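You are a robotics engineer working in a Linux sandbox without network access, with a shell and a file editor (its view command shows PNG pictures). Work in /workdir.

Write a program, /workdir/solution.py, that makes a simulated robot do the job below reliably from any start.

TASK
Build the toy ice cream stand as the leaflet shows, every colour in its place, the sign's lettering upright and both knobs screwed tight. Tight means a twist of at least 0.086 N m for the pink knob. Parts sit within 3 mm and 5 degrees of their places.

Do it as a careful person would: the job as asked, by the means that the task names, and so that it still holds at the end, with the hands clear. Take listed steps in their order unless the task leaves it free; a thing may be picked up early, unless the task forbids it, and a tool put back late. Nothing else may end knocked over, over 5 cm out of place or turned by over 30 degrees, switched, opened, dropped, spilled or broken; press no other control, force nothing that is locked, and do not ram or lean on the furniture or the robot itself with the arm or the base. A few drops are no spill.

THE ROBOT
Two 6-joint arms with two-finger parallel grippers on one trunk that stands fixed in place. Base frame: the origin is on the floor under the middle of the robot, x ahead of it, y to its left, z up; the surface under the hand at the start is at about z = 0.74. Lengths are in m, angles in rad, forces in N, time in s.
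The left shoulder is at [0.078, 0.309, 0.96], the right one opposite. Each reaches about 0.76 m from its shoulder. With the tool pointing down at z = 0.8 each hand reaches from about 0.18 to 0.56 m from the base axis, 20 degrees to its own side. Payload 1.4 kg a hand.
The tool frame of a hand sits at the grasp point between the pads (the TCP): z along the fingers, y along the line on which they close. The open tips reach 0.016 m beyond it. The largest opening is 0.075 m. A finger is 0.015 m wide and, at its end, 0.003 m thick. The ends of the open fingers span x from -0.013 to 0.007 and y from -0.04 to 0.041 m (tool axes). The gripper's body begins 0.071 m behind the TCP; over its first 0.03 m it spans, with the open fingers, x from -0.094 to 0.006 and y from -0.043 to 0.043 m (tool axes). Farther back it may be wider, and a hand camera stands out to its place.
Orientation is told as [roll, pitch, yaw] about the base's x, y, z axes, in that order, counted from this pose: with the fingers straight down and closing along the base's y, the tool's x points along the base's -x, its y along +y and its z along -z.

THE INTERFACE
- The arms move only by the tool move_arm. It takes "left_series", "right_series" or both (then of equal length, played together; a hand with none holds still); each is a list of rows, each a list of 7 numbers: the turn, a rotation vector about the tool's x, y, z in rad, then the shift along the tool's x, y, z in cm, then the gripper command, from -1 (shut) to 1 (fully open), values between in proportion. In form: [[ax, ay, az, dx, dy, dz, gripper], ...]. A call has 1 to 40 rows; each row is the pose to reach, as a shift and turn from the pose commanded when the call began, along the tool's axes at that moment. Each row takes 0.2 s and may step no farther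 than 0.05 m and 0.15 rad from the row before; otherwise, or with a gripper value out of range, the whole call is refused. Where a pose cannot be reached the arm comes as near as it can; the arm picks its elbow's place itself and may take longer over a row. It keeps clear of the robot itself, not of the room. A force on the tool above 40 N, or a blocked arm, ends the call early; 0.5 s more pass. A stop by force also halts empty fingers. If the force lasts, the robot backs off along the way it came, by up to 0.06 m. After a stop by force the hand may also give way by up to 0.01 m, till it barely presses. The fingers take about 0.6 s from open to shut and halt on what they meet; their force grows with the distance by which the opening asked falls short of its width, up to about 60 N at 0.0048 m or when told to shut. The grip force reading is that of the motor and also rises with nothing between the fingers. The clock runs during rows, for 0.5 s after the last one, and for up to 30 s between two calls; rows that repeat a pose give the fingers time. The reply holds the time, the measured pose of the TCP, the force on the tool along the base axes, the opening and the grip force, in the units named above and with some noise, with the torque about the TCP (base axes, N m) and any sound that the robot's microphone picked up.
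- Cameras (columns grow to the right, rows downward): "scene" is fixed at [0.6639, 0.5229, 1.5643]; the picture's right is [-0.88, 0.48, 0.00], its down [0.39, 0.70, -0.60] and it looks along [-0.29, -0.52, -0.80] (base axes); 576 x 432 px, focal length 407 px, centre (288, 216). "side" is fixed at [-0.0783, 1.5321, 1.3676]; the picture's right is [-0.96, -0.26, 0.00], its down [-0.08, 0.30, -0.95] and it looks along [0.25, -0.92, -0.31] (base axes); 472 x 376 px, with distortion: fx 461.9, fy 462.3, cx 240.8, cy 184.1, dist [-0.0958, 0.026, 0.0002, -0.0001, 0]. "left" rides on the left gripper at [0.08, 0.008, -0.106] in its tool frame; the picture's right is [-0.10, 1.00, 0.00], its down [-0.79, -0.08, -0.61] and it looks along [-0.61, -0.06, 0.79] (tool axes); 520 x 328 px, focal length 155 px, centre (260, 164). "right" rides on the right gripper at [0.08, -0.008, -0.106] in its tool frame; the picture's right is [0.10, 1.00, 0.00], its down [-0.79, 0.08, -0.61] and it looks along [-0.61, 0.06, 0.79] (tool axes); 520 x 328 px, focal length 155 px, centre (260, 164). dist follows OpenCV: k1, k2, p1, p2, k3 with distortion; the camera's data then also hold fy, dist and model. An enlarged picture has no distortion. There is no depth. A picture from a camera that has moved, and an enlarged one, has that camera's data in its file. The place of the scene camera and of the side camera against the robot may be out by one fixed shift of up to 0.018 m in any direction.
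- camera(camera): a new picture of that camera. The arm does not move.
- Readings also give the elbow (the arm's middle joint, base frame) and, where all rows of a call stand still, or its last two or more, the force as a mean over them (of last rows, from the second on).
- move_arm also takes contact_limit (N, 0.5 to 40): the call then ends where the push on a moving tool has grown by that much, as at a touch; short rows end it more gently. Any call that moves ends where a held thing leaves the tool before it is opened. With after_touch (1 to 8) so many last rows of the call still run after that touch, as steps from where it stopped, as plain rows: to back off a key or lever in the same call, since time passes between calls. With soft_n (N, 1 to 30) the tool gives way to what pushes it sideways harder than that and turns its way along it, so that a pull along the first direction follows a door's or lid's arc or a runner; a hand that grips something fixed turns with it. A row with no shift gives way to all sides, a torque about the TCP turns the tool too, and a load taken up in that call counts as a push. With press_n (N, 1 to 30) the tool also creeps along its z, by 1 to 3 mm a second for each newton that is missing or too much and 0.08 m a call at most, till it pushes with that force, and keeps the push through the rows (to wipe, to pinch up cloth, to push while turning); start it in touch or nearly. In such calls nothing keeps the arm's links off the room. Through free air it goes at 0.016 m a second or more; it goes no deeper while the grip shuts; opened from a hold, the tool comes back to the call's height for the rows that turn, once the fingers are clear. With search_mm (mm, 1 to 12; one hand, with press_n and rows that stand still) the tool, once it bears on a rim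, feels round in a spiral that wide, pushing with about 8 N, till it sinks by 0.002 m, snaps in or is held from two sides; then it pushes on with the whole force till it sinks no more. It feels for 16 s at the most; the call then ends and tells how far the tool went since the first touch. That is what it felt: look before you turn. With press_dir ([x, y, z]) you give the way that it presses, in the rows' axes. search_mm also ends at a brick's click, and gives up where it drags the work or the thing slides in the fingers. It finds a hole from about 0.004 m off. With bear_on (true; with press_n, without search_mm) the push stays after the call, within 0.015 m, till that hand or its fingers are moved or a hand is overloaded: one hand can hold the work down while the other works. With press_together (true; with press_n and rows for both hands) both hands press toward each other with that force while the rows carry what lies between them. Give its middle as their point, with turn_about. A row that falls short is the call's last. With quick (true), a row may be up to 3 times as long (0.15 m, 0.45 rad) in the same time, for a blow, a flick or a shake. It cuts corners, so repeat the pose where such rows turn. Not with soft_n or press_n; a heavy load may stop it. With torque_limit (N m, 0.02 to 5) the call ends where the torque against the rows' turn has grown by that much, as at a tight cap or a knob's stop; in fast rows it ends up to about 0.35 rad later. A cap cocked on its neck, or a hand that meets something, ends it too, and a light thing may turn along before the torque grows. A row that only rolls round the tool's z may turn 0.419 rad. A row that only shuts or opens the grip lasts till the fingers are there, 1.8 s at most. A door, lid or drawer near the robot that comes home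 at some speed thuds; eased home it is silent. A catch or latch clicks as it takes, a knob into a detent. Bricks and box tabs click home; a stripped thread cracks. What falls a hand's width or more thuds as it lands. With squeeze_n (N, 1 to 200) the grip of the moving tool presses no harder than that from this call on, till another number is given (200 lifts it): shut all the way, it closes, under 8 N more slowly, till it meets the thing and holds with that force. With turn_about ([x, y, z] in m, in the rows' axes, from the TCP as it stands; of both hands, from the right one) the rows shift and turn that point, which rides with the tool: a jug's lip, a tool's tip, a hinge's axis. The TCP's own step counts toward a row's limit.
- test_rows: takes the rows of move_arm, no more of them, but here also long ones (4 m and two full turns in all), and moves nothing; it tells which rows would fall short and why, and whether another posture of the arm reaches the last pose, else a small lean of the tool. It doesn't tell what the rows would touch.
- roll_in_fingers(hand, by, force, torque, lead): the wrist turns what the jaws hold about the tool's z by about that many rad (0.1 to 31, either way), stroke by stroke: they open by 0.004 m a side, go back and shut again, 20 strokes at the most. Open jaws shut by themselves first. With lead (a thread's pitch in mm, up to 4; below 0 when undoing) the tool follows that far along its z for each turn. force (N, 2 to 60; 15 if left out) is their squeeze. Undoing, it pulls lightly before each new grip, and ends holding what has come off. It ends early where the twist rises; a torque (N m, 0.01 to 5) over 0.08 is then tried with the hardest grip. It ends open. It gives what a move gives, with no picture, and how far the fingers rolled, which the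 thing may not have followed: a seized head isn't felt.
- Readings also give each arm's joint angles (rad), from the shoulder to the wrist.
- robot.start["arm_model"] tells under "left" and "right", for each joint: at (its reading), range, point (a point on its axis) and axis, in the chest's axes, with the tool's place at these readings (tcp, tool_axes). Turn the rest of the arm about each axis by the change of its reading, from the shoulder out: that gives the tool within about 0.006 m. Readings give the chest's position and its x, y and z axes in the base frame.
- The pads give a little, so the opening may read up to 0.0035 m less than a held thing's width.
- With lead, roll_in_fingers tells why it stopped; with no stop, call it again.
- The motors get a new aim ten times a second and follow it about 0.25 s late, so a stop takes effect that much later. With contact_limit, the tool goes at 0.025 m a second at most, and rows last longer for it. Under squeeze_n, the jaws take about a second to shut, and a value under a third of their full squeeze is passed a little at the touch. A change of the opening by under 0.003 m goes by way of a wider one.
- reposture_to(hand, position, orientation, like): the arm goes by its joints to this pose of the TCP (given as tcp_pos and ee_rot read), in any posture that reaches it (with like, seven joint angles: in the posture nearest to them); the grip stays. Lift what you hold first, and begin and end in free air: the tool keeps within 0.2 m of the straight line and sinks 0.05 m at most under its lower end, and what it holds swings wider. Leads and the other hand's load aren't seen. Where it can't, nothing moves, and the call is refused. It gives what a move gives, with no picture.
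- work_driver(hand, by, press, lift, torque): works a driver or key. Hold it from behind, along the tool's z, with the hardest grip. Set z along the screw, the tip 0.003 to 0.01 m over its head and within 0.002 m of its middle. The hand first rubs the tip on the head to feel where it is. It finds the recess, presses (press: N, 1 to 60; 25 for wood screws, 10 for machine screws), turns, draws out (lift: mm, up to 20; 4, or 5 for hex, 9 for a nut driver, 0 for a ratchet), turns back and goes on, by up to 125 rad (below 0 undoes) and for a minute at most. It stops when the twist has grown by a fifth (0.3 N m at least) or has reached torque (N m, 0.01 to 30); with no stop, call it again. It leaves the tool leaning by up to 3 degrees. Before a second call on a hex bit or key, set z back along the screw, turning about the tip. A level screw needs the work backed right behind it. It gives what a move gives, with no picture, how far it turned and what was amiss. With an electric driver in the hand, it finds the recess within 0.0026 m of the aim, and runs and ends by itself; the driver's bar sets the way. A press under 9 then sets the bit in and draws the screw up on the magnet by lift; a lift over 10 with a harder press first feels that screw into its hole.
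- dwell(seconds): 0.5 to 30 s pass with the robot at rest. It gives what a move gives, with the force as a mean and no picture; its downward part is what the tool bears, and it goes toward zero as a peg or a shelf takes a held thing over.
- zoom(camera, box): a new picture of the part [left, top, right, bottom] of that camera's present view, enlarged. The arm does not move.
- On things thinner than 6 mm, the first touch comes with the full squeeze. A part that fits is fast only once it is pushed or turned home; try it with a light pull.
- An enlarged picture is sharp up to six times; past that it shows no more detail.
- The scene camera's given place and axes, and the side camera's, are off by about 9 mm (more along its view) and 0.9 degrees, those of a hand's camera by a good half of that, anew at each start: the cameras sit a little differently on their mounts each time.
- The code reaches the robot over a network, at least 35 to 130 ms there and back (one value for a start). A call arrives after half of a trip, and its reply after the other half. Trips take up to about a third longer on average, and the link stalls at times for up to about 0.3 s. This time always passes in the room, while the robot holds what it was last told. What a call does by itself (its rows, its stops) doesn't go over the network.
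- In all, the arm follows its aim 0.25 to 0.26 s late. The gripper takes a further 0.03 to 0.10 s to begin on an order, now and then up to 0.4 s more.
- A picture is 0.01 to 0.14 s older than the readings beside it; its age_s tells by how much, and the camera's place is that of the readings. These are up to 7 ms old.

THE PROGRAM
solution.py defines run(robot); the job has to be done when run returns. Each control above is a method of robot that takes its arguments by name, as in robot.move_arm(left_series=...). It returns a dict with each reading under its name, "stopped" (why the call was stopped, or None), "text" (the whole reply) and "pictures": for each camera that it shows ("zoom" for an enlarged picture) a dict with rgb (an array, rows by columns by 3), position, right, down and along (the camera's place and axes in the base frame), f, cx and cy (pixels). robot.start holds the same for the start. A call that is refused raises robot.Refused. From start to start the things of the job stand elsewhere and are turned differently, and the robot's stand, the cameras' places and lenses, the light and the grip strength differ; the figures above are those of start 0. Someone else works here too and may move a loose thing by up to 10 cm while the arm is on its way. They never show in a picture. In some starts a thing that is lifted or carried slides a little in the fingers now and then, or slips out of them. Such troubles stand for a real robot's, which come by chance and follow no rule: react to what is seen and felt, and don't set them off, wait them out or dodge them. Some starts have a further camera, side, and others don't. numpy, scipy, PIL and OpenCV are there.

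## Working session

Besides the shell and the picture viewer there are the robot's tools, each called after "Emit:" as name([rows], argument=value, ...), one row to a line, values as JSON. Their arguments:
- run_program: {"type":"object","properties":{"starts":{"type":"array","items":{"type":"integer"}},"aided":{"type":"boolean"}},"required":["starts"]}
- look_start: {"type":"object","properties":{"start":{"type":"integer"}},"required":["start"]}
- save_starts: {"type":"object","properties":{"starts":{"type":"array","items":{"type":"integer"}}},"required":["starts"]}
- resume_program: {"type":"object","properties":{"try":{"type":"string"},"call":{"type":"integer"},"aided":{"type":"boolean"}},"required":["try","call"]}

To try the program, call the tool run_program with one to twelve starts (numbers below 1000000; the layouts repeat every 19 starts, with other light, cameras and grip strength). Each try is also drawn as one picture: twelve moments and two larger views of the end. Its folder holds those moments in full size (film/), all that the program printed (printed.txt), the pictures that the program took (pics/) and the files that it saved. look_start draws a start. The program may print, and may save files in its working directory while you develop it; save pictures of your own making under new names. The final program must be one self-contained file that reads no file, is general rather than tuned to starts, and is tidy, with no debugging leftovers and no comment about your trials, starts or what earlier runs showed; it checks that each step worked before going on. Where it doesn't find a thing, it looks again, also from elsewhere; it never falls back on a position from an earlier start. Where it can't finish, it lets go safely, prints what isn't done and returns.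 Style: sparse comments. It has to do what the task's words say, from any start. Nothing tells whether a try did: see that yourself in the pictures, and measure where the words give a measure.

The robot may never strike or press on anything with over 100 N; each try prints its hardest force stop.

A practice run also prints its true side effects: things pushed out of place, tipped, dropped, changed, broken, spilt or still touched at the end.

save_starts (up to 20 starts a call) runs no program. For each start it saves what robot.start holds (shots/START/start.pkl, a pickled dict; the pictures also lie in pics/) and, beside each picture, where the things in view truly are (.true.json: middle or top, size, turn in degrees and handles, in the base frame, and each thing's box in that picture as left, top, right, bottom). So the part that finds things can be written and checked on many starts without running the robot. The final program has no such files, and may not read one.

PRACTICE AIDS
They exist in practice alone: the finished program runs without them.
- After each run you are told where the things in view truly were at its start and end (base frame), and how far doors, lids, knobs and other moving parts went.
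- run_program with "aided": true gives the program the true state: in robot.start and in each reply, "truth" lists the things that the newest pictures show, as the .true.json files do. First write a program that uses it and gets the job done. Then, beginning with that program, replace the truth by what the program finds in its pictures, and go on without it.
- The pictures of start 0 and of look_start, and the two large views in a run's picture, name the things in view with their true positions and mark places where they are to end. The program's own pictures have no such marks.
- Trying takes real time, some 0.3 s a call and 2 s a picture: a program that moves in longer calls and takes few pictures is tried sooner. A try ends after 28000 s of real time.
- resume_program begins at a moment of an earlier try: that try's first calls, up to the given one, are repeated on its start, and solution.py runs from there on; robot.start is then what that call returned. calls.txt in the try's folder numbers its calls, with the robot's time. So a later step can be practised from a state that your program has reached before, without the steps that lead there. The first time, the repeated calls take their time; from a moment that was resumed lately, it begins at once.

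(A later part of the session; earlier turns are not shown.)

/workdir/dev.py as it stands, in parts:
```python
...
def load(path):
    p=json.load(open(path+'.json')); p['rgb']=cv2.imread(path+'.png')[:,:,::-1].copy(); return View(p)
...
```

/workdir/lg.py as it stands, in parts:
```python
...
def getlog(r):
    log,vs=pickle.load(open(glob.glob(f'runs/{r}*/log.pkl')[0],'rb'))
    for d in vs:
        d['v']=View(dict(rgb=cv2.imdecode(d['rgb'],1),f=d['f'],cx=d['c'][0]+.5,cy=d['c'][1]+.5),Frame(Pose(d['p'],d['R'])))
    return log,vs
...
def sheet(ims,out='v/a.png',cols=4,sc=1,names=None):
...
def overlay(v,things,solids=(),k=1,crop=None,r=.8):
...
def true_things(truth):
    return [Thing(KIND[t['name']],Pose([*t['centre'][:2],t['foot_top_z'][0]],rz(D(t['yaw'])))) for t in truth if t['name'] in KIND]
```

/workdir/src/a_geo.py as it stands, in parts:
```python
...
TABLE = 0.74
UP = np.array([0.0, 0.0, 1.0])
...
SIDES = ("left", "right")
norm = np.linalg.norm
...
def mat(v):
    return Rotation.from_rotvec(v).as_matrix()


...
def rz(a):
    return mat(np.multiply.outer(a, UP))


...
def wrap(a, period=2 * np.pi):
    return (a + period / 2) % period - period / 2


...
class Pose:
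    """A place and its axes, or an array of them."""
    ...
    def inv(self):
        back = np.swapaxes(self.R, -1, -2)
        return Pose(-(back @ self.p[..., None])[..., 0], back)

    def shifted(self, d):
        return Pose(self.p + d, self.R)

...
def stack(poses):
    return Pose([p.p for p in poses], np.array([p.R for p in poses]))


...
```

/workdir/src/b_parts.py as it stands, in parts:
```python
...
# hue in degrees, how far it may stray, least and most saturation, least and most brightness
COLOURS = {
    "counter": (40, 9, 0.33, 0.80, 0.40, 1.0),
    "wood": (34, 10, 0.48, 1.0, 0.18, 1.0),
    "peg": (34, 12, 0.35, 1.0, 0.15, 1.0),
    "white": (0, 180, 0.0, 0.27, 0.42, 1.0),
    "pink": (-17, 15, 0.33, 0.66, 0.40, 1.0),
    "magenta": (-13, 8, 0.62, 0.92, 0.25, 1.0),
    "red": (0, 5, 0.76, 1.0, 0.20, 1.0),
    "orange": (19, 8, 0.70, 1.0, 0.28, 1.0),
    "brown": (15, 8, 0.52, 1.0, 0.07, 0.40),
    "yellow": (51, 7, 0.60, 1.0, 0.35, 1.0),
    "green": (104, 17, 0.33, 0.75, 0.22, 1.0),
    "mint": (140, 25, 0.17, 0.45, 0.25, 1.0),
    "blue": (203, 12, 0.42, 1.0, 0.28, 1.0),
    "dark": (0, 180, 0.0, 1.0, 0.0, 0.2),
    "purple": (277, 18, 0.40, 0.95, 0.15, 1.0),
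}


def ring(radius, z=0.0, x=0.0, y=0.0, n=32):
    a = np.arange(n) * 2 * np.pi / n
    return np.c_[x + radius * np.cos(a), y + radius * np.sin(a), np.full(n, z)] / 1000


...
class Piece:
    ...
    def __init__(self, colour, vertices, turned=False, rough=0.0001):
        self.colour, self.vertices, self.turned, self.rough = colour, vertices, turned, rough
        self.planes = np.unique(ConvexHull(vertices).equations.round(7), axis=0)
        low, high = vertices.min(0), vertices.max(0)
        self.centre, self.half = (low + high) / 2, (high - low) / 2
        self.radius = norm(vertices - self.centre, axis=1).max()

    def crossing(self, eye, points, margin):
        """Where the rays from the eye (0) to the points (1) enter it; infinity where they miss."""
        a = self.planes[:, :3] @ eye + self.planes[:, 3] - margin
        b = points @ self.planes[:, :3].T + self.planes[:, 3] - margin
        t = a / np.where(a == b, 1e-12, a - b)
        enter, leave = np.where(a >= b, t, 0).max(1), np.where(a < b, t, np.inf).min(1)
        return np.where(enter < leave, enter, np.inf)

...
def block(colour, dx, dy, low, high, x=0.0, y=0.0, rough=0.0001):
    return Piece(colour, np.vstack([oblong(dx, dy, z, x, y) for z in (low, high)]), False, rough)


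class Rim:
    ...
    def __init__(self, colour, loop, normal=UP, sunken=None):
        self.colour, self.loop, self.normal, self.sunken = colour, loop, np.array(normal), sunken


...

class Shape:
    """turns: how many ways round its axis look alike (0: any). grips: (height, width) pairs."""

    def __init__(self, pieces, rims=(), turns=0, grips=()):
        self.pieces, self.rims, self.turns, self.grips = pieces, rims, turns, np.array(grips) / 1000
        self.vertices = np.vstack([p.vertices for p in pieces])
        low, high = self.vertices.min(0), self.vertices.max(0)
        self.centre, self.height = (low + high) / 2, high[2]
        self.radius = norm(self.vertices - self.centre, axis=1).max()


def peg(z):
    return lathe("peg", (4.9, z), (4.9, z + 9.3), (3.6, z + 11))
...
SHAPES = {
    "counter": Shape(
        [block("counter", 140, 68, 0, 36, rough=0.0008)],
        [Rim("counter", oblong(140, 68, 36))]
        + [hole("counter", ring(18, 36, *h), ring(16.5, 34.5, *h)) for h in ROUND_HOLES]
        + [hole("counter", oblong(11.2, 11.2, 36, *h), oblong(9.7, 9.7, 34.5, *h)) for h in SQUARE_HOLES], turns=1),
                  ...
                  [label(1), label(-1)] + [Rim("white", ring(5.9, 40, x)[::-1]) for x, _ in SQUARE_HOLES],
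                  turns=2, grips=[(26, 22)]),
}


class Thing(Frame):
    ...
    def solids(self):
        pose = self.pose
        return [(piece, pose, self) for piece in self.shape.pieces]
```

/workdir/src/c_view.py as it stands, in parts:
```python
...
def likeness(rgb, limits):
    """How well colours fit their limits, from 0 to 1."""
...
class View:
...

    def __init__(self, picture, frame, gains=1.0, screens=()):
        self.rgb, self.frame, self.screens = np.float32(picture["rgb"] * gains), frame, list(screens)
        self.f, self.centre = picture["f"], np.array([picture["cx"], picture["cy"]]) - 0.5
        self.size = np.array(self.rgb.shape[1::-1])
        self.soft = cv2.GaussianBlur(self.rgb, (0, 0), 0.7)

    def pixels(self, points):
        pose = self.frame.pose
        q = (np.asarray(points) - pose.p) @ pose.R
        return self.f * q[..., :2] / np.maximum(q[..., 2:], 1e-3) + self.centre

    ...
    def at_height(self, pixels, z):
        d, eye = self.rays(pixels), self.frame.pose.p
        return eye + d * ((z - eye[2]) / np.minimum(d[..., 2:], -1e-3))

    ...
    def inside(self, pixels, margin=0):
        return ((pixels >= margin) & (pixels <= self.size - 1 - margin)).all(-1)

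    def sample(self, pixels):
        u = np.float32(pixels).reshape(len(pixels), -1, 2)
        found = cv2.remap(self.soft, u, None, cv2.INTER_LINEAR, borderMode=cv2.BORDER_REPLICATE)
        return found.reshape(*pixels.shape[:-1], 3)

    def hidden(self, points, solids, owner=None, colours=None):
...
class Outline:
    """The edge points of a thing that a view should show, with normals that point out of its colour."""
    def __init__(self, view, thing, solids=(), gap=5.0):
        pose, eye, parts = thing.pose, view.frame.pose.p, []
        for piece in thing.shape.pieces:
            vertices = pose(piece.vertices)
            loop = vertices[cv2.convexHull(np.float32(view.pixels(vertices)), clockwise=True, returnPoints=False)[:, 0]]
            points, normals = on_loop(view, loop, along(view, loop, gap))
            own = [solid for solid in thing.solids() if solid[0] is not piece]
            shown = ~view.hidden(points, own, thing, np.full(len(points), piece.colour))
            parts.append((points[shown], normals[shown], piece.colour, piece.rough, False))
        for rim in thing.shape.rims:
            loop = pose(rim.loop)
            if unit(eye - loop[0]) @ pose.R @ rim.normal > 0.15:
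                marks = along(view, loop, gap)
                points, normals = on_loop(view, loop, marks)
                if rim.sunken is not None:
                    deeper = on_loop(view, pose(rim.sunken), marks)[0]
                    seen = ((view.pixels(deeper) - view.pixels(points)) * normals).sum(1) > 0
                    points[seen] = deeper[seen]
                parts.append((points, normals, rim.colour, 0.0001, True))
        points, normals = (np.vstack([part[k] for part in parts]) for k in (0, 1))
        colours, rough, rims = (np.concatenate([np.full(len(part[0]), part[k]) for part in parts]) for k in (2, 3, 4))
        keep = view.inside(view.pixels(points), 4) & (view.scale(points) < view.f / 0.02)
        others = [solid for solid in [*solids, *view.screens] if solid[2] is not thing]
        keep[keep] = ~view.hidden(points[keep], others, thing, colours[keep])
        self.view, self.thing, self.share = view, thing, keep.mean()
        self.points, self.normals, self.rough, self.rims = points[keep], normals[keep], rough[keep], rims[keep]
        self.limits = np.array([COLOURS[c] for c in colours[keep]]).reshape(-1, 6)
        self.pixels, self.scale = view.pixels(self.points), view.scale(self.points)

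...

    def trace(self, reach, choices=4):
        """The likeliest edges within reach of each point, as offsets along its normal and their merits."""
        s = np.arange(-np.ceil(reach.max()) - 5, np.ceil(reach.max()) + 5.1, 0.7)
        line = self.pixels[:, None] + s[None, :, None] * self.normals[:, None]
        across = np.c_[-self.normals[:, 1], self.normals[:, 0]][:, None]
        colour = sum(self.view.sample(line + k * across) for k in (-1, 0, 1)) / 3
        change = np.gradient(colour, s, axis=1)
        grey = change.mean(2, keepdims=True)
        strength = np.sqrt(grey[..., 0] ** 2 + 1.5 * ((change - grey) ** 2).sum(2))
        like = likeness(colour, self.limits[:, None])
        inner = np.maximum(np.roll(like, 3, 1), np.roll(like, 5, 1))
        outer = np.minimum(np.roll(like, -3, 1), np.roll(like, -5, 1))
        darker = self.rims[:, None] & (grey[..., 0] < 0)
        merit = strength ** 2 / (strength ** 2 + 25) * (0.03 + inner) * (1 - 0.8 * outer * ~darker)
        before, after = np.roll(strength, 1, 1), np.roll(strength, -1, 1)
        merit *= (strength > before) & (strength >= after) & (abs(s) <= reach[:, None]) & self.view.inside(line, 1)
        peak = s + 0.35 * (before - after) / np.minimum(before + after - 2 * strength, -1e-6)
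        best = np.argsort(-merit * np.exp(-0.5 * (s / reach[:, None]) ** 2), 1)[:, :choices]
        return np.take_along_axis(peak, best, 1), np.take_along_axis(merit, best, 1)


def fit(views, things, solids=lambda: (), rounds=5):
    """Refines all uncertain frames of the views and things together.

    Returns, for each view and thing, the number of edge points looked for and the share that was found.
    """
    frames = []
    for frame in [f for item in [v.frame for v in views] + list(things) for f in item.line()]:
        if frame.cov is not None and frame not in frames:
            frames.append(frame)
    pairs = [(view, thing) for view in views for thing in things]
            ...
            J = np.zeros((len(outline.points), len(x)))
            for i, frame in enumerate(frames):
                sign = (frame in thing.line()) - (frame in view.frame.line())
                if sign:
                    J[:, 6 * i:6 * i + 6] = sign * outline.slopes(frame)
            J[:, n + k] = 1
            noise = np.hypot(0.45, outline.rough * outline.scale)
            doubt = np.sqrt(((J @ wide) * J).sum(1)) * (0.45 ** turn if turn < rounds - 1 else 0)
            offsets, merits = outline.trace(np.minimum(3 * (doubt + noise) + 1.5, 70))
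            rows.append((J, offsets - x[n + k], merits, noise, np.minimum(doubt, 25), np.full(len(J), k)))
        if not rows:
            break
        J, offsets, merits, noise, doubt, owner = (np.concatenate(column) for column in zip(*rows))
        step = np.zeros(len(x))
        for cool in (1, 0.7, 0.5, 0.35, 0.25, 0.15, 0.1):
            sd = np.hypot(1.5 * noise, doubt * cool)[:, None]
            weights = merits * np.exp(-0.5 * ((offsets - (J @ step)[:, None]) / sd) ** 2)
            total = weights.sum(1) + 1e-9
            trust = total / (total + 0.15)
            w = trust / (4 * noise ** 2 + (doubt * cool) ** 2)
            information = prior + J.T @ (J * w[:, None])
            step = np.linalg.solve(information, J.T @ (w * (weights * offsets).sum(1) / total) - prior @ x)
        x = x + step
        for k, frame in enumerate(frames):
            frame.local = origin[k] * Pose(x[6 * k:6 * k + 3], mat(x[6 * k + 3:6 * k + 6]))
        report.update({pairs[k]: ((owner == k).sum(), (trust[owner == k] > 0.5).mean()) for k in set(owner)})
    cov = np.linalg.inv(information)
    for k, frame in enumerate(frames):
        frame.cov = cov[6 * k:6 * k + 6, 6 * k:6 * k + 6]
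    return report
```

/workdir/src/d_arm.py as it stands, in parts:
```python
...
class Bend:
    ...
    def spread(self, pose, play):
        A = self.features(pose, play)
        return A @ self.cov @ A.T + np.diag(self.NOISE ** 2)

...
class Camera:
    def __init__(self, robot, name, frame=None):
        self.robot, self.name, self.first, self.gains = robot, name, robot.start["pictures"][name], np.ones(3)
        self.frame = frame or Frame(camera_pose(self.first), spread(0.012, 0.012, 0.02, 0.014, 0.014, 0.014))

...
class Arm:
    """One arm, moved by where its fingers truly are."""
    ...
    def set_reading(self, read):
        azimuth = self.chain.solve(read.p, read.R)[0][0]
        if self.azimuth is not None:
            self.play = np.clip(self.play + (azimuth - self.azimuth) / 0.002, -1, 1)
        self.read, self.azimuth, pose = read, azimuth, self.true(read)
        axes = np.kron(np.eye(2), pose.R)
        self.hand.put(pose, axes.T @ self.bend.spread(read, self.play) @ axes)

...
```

View /workdir/v/a.png

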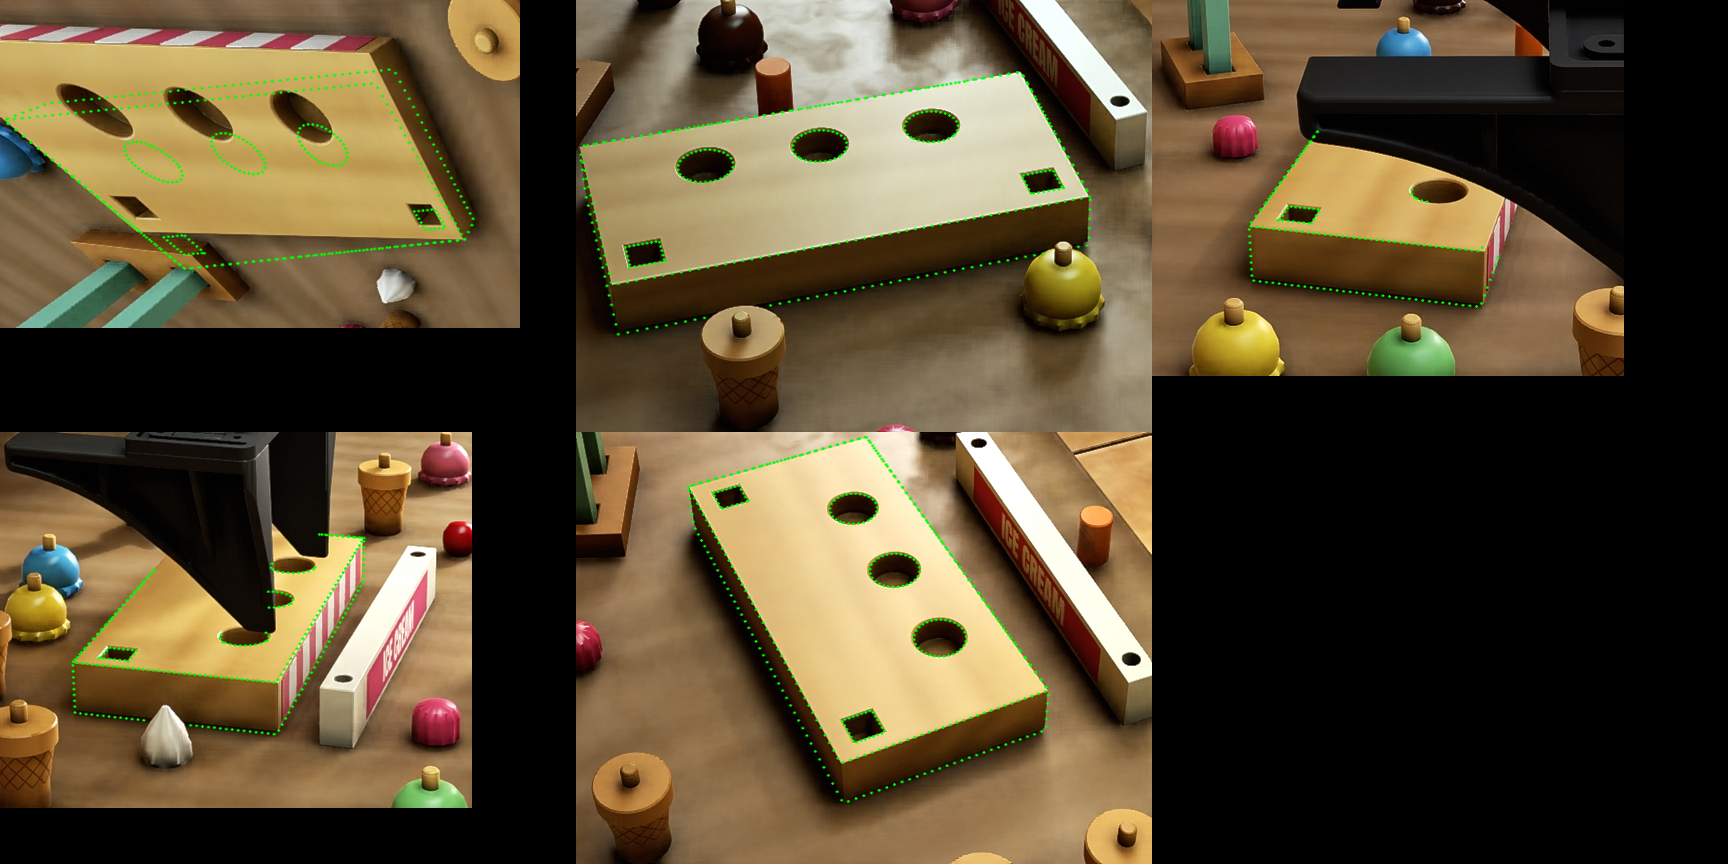

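```bash
cd /workdir; python3 - <<'E'
def edit(f,*pairs):
    s=open(f).read()
    for a,b in pairs:
        assert s.count(a)==1,(f,a,s.count(a))
        s=s.replace(a,b)
    open(f,'w').write(s)
open('ed.py','w').write('''def edit(f,*pairs):
    s=open(f).read()
    for a,b in pairs:
        assert s.count(a)==1,(f,a,s.count(a))
        s=s.replace(a,b)
    open(f,'w').write(s)
def swap(f,a,b,new):
    s=open(f).read(); i=s.index(a); j=s.index(b,i+1) if b else len(s); open(f,'w').write(s[:i]+new+s[j:])
''')
exec(open('ed.py').read())
swap('src/b_parts.py','COLOURS = {','def ring','''COLOURS = {
    "counter": (40, 8, 0.28, 0.85, 0.45, 1.0),
    "wood": (34, 6, 0.55, 1.0, 0.20, 1.0),
    "peg": (34, 10, 0.35, 1.0, 0.15, 1.0),
    "white": (0, 180, 0.0, 0.25, 0.42, 1.0),
    "pink": (-16, 11, 0.33, 0.62, 0.35, 1.0),
    "magenta": (-13, 7, 0.62, 0.92, 0.22, 1.0),
    "red": (-1, 4, 0.72, 1.0, 0.18, 1.0),
    "orange": (20, 7, 0.70, 1.0, 0.28, 1.0),
    "brown": (15, 7, 0.52, 1.0, 0.06, 0.38),
    "yellow": (51, 6, 0.56, 1.0, 0.32, 1.0),
    "green": (104, 15, 0.35, 0.75, 0.22, 1.0),
    "mint": (138, 22, 0.17, 0.45, 0.15, 1.0),
    "blue": (203, 10, 0.42, 0.85, 0.28, 1.0),
    "purple": (277, 18, 0.40, 0.95, 0.15, 1.0),
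    "dark": (0, 180, 0.0, 1.0, 0.0, 0.2),
}


''')
edit('src/b_parts.py',('''        self.planes = np.unique(ConvexHull(vertices).equations.round(7), axis=0)
''','''        self.hull = ConvexHull(vertices)
        self.planes = np.unique(self.hull.equations.round(7), axis=0)
'''),('''    def crossing(self''','''    def surface(self, count):
        """Points scattered over it, with their normals."""
        rng, corners = np.random.default_rng(0), self.vertices[self.hull.simplices]
        area = norm(np.cross(corners[:, 1] - corners[:, 0], corners[:, 2] - corners[:, 0]), axis=1)
        k = rng.choice(len(area), count, p=area / area.sum())
        return (corners[k] * rng.dirichlet([1, 1, 1], count)[..., None]).sum(1), self.hull.equations[k, :3]

    def crossing(self'''),
('''        self.radius = norm(self.vertices - self.centre, axis=1).max()

''','''        self.radius = norm(self.vertices - self.centre, axis=1).max()
        self.skin = thinned(np.vstack([self.vertices] + [p.surface(300)[0] for p in pieces]), 0.012, 120)

'''),
('''class Shape:''','''def thinned(points, gap, most):
    chosen, distance = [], np.full(len(points), np.inf)
    while len(chosen) < most and distance.max() > gap:
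        chosen.append(points[distance.argmax()])
        distance = np.minimum(distance, norm(points - chosen[-1], axis=1))
    return np.array(chosen)


class Shape:'''),
('''                  turns=2, grips=[(26, 22)]),
''','''                  turns=2, grips=[(26, 22)]),
    "holder": Shape([block("wood", 51, 30, 0, 20, rough=0.001)], turns=2),
    "leaflet": Shape([block("white", 2, 210, 0, 297, 2, rough=0.001), block(None, 50, 200, 20, 200, 55)], turns=1),
'''),
('''        return [(piece, pose, self) for piece in self.shape.pieces]
''','''        return [(piece, pose, self) for piece in self.shape.pieces]

    def loosen(self, sideways, height, lean, yaw):
        """Sets its uncertainty, told in the world's axes."""
        axes = np.kron(np.eye(2), self.pose.R)
        self.cov = axes.T @ spread(sideways, sideways, height, lean, lean, yaw) @ axes
'''))
edit('src/c_view.py',('def __init__(self, picture, frame, gains=1.0, screens=()):\n        self.rgb, self.frame, self.screens = np.float32(picture["rgb"] * gains), frame, list(screens)','def __init__(self, picture, frame, screens=()):\n        self.rgb, self.frame, self.screens = np.float32(picture["rgb"]), frame, list(screens)'),
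('''    def sample(self, pixels):
        u = np.float32(pixels).reshape(len(pixels), -1, 2)
        found = cv2.remap(self.soft, u, None, cv2.INTER_LINEAR, borderMode=cv2.BORDER_REPLICATE)
        return found.reshape(*pixels.shape[:-1], 3)
''','''    def sample(self, pixels, image=None):
        image, u = self.soft if image is None else image, np.float32(pixels).reshape(len(pixels), -1, 2)
        found = cv2.remap(image, u, None, cv2.INTER_LINEAR, borderMode=cv2.BORDER_REPLICATE)
        return found.reshape(pixels.shape[:-1] + image.shape[2:])
'''),
('''        for piece in thing.shape.pieces:
            vertices''','''        for piece in (piece for piece in thing.shape.pieces if piece.colour):
            vertices'''),
('def trace(self, reach, choices=4)','def trace(self, reach, choices=5)'),
('(0.03 + inner) * (1 - 0.8 * outer * ~darker)','(0.15 + 0.85 * inner) * (1 - 0.75 * outer * ~darker)'),
('''        return np.take_along_axis(peak, best, 1), np.take_along_axis(merit, best, 1)

''','''        return np.take_along_axis(peak, best, 1), np.take_along_axis(merit, best, 1)

    def slide(self, offsets, merits, reach, blur):
        """The shift of the whole outline that puts most of it on edges, and its mean merit there."""
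        steps = np.linspace(-reach, reach, 2 * int(np.clip(reach / np.median(blur), 1, 10)) + 1)
        shifts = np.stack(np.meshgrid(steps, steps), -1).reshape(-1, 2)
        k = slice(None, None, 1 + len(offsets) // 120)
        miss = np.float32((offsets[k] - (shifts @ self.normals[k].T)[..., None]) / blur[k, None])
        score = (merits[k] / (1 + miss ** 2)).max(2).mean(1) * (1 - 0.1 * (shifts ** 2).sum(1) / reach ** 2)
        return shifts[score.argmax()], score.max()

'''),
('''            offsets, merits = outline.trace(np.minimum(3 * (doubt + noise) + 1.5, 70))
            rows.append((J, offsets - x[n + k], merits, noise, np.minimum(doubt, 25), np.full(len(J), k)))
''','''            reach, guess = np.minimum(3 * (doubt + noise) + 1.5, 70), np.zeros(len(J))
            offsets, merits = outline.trace(reach)
            if np.median(doubt) > 2.5:
                doubt = np.minimum(doubt, 25) / 2.5
                guess = outline.normals @ outline.slide(offsets, merits, np.median(reach), noise + doubt / 2)[0]
            rows.append((J, offsets - x[n + k], merits, noise, doubt, guess, np.full(len(J), k)))
'''),
('J, offsets, merits, noise, doubt, owner =','J, offsets, merits, noise, doubt, guess, owner ='),
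('''        step = np.zeros(len(x))
''',''),
('((offsets - (J @ step)[:, None]) / sd)','((offsets - guess[:, None]) / sd)'),
('''- prior @ x)
''','''- prior @ x)
            guess = J @ step
'''),
('trust = total / (total + 0.15)','trust = total / (total + 0.12)'))
edit('src/d_arm.py',('self.robot, self.name, self.first, self.gains = robot, name, robot.start["pictures"][name], np.ones(3)','self.robot, self.name, self.first = robot, name, robot.start["pictures"][name]'))
E
cat > src/e_find.py <<'E'


# ---------------------------------------------------------------- finding things

AREA = np.array([[0.14, -0.58], [0.80, 0.58]])


def agreement(view, thing, solids, slack=0.001):
    """How much of a thing the view should show, how well its edges and colour are borne out, and a better place."""
    outline = Outline(view, thing, solids, gap=4.0)
    if len(outline.points) < 8 or outline.share < 0.2:
        return 0.0, 0.0, thing.pose.p
    scale = np.median(outline.scale)
    blur = 1.0 + (outline.rough + 0.25 * slack) * outline.scale
    shift, edges = outline.slide(*outline.trace(2 * blur + slack * outline.scale), slack * scale, blur)
    depth = np.clip(np.array([0.002, 0.004, 0.007]) * scale, 1.5, None)[:, None]
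    within = (outline.pixels + shift)[:, None] - outline.normals[:, None] * depth
    colour = likeness(view.sample(within), outline.limits[:, None]).mean()
    centre = thing.centre
    place = thing.pose.p + view.at_height(view.pixels(centre) + shift, centre[2]) - centre
    return outline.share * min(1.0, len(outline.points) / 50), edges * (0.25 + 0.75 * colour), place


def belief(views, thing, solids):
    """The weight of the evidence on a thing, and how well it bears the thing out."""
    weight, score = np.array([agreement(view, thing, solids)[:2] for view in views]).T
    return weight.sum(), weight @ score / max(weight.sum(), 1e-6)


def stances(kind, fallen=False):
    """The ways in which a thing may rest on the table."""
    shape = SHAPES[kind]
    if kind == "leaflet":
        return [Pose([0, 0, TABLE + 0.006], rz(yaw) @ mat([0, 0.527, 0])) for yaw in np.arange(-8, 9) * 0.08]
    if not fallen:
        step = 0.8 if kind == "post" else 0.1
        yaws = np.arange(0, 2 * np.pi / shape.turns, step) if shape.turns else [0.0]
        return [Pose([0, 0, TABLE + 0.005 * (kind == "post")], rz(yaw)) for yaw in yaws]
    if shape.turns:
        turns = [rz(yaw) @ mat([np.pi / 2, 0, 0]) for yaw in np.arange(0, 2 * np.pi, 0.1)]
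    else:
        turns = [rz(yaw) @ mat([0, lean, 0]) for yaw in np.arange(12) * np.pi / 6 for lean in (1.3, 1.6, 2.0, 2.5)]
        turns.append(mat([0, np.pi, 0]))
    return [Pose([0, 0, TABLE - (shape.vertices @ R[2]).min()], R) for R in turns]


def sightings(view, kind, poses, solids, count=6):
    """The places at which the colours of a view suggest a thing of this kind."""
    shape = SHAPES[kind]
    main = shape.pieces[0]
    like = np.float32(likeness(view.soft, COLOURS[main.colour]))
    taken = np.zeros(like.shape, np.uint8)
    for piece, pose, _ in [*solids, *view.screens]:
        corners = pose(piece.vertices)
        if view.scale(corners).max() < view.f / 0.01:
            cv2.fillConvexPoly(taken, cv2.convexHull(np.int32(np.clip(view.pixels(corners), -9999, 9999))), 1)
    like = np.where(taken, np.minimum(like, 0.35), like)
    points, normals = main.surface(48)
    within, around = points - 0.003 * normals, points + (0.012 + 0.05 * shape.radius) * normals
    gap = np.clip(main.half.min() / 2, 0.005, 0.008)
    grid = np.stack(np.meshgrid(*[np.arange(*span, gap) for span in AREA.T], [0.0]), -1).reshape(-1, 3)
    found = []
    for pose in poses:
        middle = pose.R @ main.centre * [1, 1, 0]
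        u = view.pixels(grid + pose(main.centre) * UP)
        shown = view.inside(u)
        cells = grid[shown][like[tuple(np.int32(u[shown].T[::-1]))] > 0.3] - middle
        cells = cells[::1 + len(cells) // 2500]
        if len(cells):
            inner, outer = (view.sample(view.pixels(cells[:, None] + pose(p)), like).mean(1) for p in (within, around))
            score = inner - 0.7 * outer
            found += [(score[k], pose.shifted(cells[k])) for k in np.argsort(-score)[:400 // len(poses) + 4] if score[k] > 0.08]
    chosen = []
    for _, pose in sorted(found, key=lambda f: -f[0]):
        if len(chosen) < count and not any(alike(shape, pose, other) for other in chosen):
            chosen.append(pose)
    return chosen


def alike(shape, a, b):
    """Whether two poses put a shape's two ends at about the same places."""
    ends = shape.centre + np.array([[-1], [1]]) * (np.eye(3)[0] if shape.turns in (1, 2) else UP) * shape.radius / 2
    return norm(a(ends) - b(ends), axis=1).max() < 0.016


def overlaps(thing, solids):
    points = thing.pose(np.vstack([thing.shape.skin, thing.shape.centre]))
    return any(piece.distance(pose.inv()(points)).min() < -0.006
               for piece, pose, owner in solids if (thing.kind, owner.kind) != ("post", "holder"))


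def find(views, kind, solids, fallen=False):
    """Things of a kind that the views show, with their scores, the best first."""
    poses, rated = stances(kind, fallen), []
    large = SHAPES[kind].radius > 0.1
    for view in views:
        for pose in sightings(view, kind, poses, solids, 14 if fallen or large else 7):
            thing = Thing(kind, pose)
            weight, score, place = agreement(view, thing, solids, 0.02 if large else 0.008)
            thing.local = Pose(place, pose.R)
            rated.append((score * min(1, 2 * weight), thing))
    tried, found = [], []
    for score, thing in sorted(rated, key=lambda r: -r[0]):
        if score < 0.12 or len(tried) >= 7 or any(alike(thing.shape, thing.pose, other) for other in tried):
            continue
        tried.append(thing.pose)
        thing.loosen(0.008 if large else 0.004, 0.003 if fallen else 0.0005, 0.15 if fallen else 0.002,
                     0.5 if kind == "post" else 0.2 if fallen else 0.05)
        shown = [view for view in views if view.inside(view.pixels(thing.centre), -40)]
        if shown:
            fit(shown, [thing], lambda: solids, rounds=4)
            tried.append(thing.pose)
            weight, score = belief(shown, thing, solids)
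            if not overlaps(thing, solids):
                found.append((score * weight / (weight + 0.3), thing))
    return sorted(found, key=lambda f: -f[0])
E
cat > e14.py <<'E'
exec(open('lg.py').read())
ims=[]
for n in map(int,sys.argv[1:]):
    log,vs=getlog(f'011_start{n}'); st=pickle.load(open(f'shots/{n}/start.pkl','rb')); T=true_things(vs[0]['truth']); C=T[0]
    class R: start=st
    arms={s:Arm(R,s) for s in SIDES}; t0=time.time()
    for d in vs:
        for s,a in arms.items(): a.set_reading(Pose(*d['arms'][s][:2]))
        d['v'].screens=[x for s,a in arms.items() for x in a.solids(s==d['cam'])]
    out=f'start {n}: counter '
    for d in vs:
        if d['name'] in('all','park'):
            f=find([d['v']],'counter',[]); out+=' | '+d['cam']+' '+' '.join('%.2f(%.0f,%.0f)'%(s,norm(t.pose.p-C.pose.p)*1000,np.degrees(wrap(t.pose.yaw-C.pose.yaw))) for s,t in f[:2])
    print(out,'%.1fs'%(time.time()-t0)); views=[]; t0=time.time()
    for i,d in enumerate(vs):
        if d['name']=='counter' and d['cam']!='side':
            v=d['v']; w=vs[i-1]['v'] if d['cam']!='scene' else vs[0]['v']; w.frame=v.frame; v.frame.cov=spread(.012,.012,.02,.03,.03,.03)
            fit([w],[C],rounds=5); v.frame.cov=spread(.006,.006,.006,.01,.01,.01); r=list(fit([v],[C]).values())[0]; v.frame.cov=None
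            if r[1]<.6: print('  poor cal',d['cam'],r)
            if d['cam']=='scene':
                for e in vs:
                    if e['name']=='tile': e['v'].frame=v.frame; views.append(e['v'])
            else: views.append(w)
    known=[C]; out=''
    for kind,cnt in [('leaflet',1),('sign',1),('post',2)]+[(k,1) for k in 'blue purple green pink yellow brown cherry toffee'.split()]+[('knob',2),('cone',3),('swirl',1)]:
        f=find(views,kind,[s for t in known for s in t.solids()]); got=[]
        for s,t in f:
            if not overlaps(t,[x for _,g in got for x in g.solids()]): got.append((s,t))
        err=lambda t:min([norm(t.pose.p-x.pose.p)*1000 for x in T if x.kind==kind] or [-1])
        out+=' %s:'%kind[:3]+','.join('%.2f(%.0f)'%(s,err(t)) for s,t in got[:cnt])+('/%.2f'%got[cnt][0] if len(got)>cnt else '')
        known+=[t for _,t in got[:cnt]]
    print(out,'%.1fs'%(time.time()-t0)); vs[0]['v'].screens=[]; ims.append(overlay(vs[0]['v'],known,r=.6))
sheet(ims,f'v/d{sys.argv[1]}.png',cols=3)
E
(OMP_NUM_THREADS=1 python3 e14.py 0 1 2 3 4 > /tmp/a.txt 2>&1 &  OMP_NUM_THREADS=1 python3 e14.py 5 6 7 8 9 > /tmp/b.txt 2>&1; wait; cat /tmp/a.txt /tmp/b.txt)
```

```text
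start 0: counter  | scene 0.48(11,1) 0.34(11,-180) | left 0.17(365,-99) 0.14(380,-68) | right 0.41(26,3) 0.23(26,-177) 4.9s
 lea: sig:0.28(2) pos:0.51(2),0.49(1) blu:0.65(1) pur:0.56(2) gre:0.62(1) pin:0.56(1) yel:0.58(2) bro:0.38(2)/0.09 che:0.38(1)/0.06 tof:0.42(1)/0.14 kno:0.59(-1),0.55(-1) con:0.46(1),0.44(1),0.41(1)/0.18 swi:0.53(1)/0.27 21.2s
start 1: counter  | scene 0.31(9,-180) 0.28(275,1) | left 0.23(65,-7) 0.10(15,144) | right 0.12(507,78) 0.11(507,71) 4.9s
 lea:0.61(-1) sig:0.41(2) pos:0.39(2),0.13(38)/0.09 blu:0.62(3) pur:0.64(2) gre:0.55(2) pin:0.55(3)/0.07 yel:0.71(2) bro:0.59(3)/0.08 che:0.50(3) tof:0.57(2)/0.14 kno:0.52(-1),0.47(-1) con:0.42(3),0.40(1),0.40(3)/0.17 swi:0.47(2)/0.19 26.5s
start 2: counter  | scene 0.47(6,0) 0.47(6,0) | left 0.25(33,-2) 0.20(13,178) | right 0.17(382,85) 0.16(375,85) 5.5s
  poor cal right (np.int64(424), np.float64(0.3419811320754717))
 lea:0.07(-1) sig:0.37(0)/0.09 pos:0.24(3),0.20(2)/0.19 blu:0.48(1) pur:0.49(2)/0.05 gre:0.53(1) pin:0.38(1) yel:0.40(1)/0.06 bro:0.38(2)/0.07 che:0.53(1)/0.10 tof:0.33(1)/0.24 kno:0.49(-1),0.48(-1) con:0.35(2),0.22(0),0.13(352)/0.11 swi:0.35(1)/0.16 25.5s
start 3: counter  | scene 0.11(197,86) 0.10(159,-145) | left 0.22(17,1) 0.22(16,1) | right 0.22(38,-0) 0.19(38,180) 6.2s
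 lea:0.18(-1) sig:0.53(1) pos:0.46(2),0.41(2)/0.28 blu:0.64(2) pur:0.64(3) gre:0.61(3) pin:0.67(1) yel:0.65(2) bro:0.57(2)/0.14 che:0.43(1) tof:0.46(1)/0.14 kno:0.52(-1),0.52(-1) con:0.33(1),0.24(1),0.21(159)/0.13 swi:0.16(501)/0.14 28.5s
start 4: counter  | scene 0.14(222,64) 0.11(273,-117) | left 0.20(39,-1) 0.16(61,179) | right 0.14(75,-3) 0.13(67,-34) 6.6s
 lea: sig:0.08(24) pos:0.40(2),0.37(1)/0.28 blu:0.33(1) pur:0.48(1) gre:0.48(1) pin:0.41(1) yel:0.51(1) bro:0.47(1)/0.12 che:0.40(1)/0.12 tof:0.46(1)/0.07 kno:0.38(-1),0.38(-1) con:0.25(283),0.21(268),0.06(59)/0.05 swi:0.39(1)/0.22 36.8s
start 5: counter  | scene 0.49(7,1) 0.34(7,-179) | left 0.24(50,1) 0.21(51,-179) | right 0.11(21,176) 0.09(39,17) 6.0s
 lea:0.09(-1) sig:0.35(1) pos:0.37(4),0.28(4)/0.16 blu: pur:0.63(1) gre:0.57(1) pin:0.13(0)/0.04 yel:0.53(0) bro:0.28(1)/0.08 che:0.08(474) tof:0.61(0)/0.16 kno:0.50(-1) con:0.34(1),0.34(0),0.23(140)/0.21 swi:0.28(1)/0.21 22.6s
start 6: counter  | scene 0.47(21,1) 0.47(21,1) | left 0.23(26,1) 0.17(26,-179) | right 0.31(23,0) 0.21(29,180) 5.1s
 lea: sig:0.48(1)/0.12 pos:0.42(1),0.36(2) blu:0.63(2) pur:0.60(2) gre:0.63(2) pin:0.59(1) yel:0.61(1) bro:0.57(2)/0.07 che:0.55(1) tof:0.47(1)/0.14 kno:0.66(-1),0.51(-1) con:0.53(1),0.28(1),0.19(211)/0.14 swi:0.53(1)/0.24 24.4s
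start 7: counter  | scene 0.50(8,-1) 0.35(8,179) | left 0.12(114,-8) 0.10(140,171) | right 0.42(7,1) 0.27(8,-179) 5.3s
 lea: sig:0.44(1) pos:0.41(1),0.39(2)/0.15 blu:0.60(0) pur:0.61(2) gre:0.61(2) pin:0.59(2) yel:0.53(1) bro:0.53(1)/0.08 che:0.51(1)/0.08 tof:0.44(1)/0.11 kno:0.60(-1),0.56(-1) con:0.49(1),0.46(1),0.36(2)/0.15 swi:0.50(1)/0.23 23.3s
start 8: counter  | scene 0.55(3,1) 0.41(3,-179) | left 0.16(15,-2) 0.13(88,-20) | right 0.15(82,-173) 0.15(70,8) 5.6s
  poor cal left (np.int64(417), np.float64(0.4292565947242206))
 lea:0.47(-1) sig:0.38(0) pos:0.25(2),0.12(38) blu:0.56(0) pur:0.57(1) gre:0.55(1) pin:0.37(1) yel:0.54(1) bro:0.60(0) che:0.54(1)/0.17 tof:0.33(0)/0.14 kno:0.52(-1),0.36(-1) con:0.39(0),0.34(1),0.20(1)/0.07 swi:0.38(1)/0.16 29.1s
start 9: counter  | scene 0.34(20,-0) 0.24(520,-93) | left 0.18(36,178) 0.13(93,-35) | right 0.18(71,179) 0.11(25,175) 6.3s
 lea: sig:0.37(1)/0.07 pos:0.10(1),0.05(31)/0.04 blu:0.46(1) pur:0.51(1) gre:0.56(1)/0.13 pin:0.38(0) yel:0.42(1) bro:0.62(1)/0.16 che:0.39(0)/0.24 tof:0.40(0)/0.18 kno:0.42(-1),0.37(-1) con:0.37(1),0.30(1),0.20(115)/0.13 swi:0.45(1)/0.25 32.3s
```

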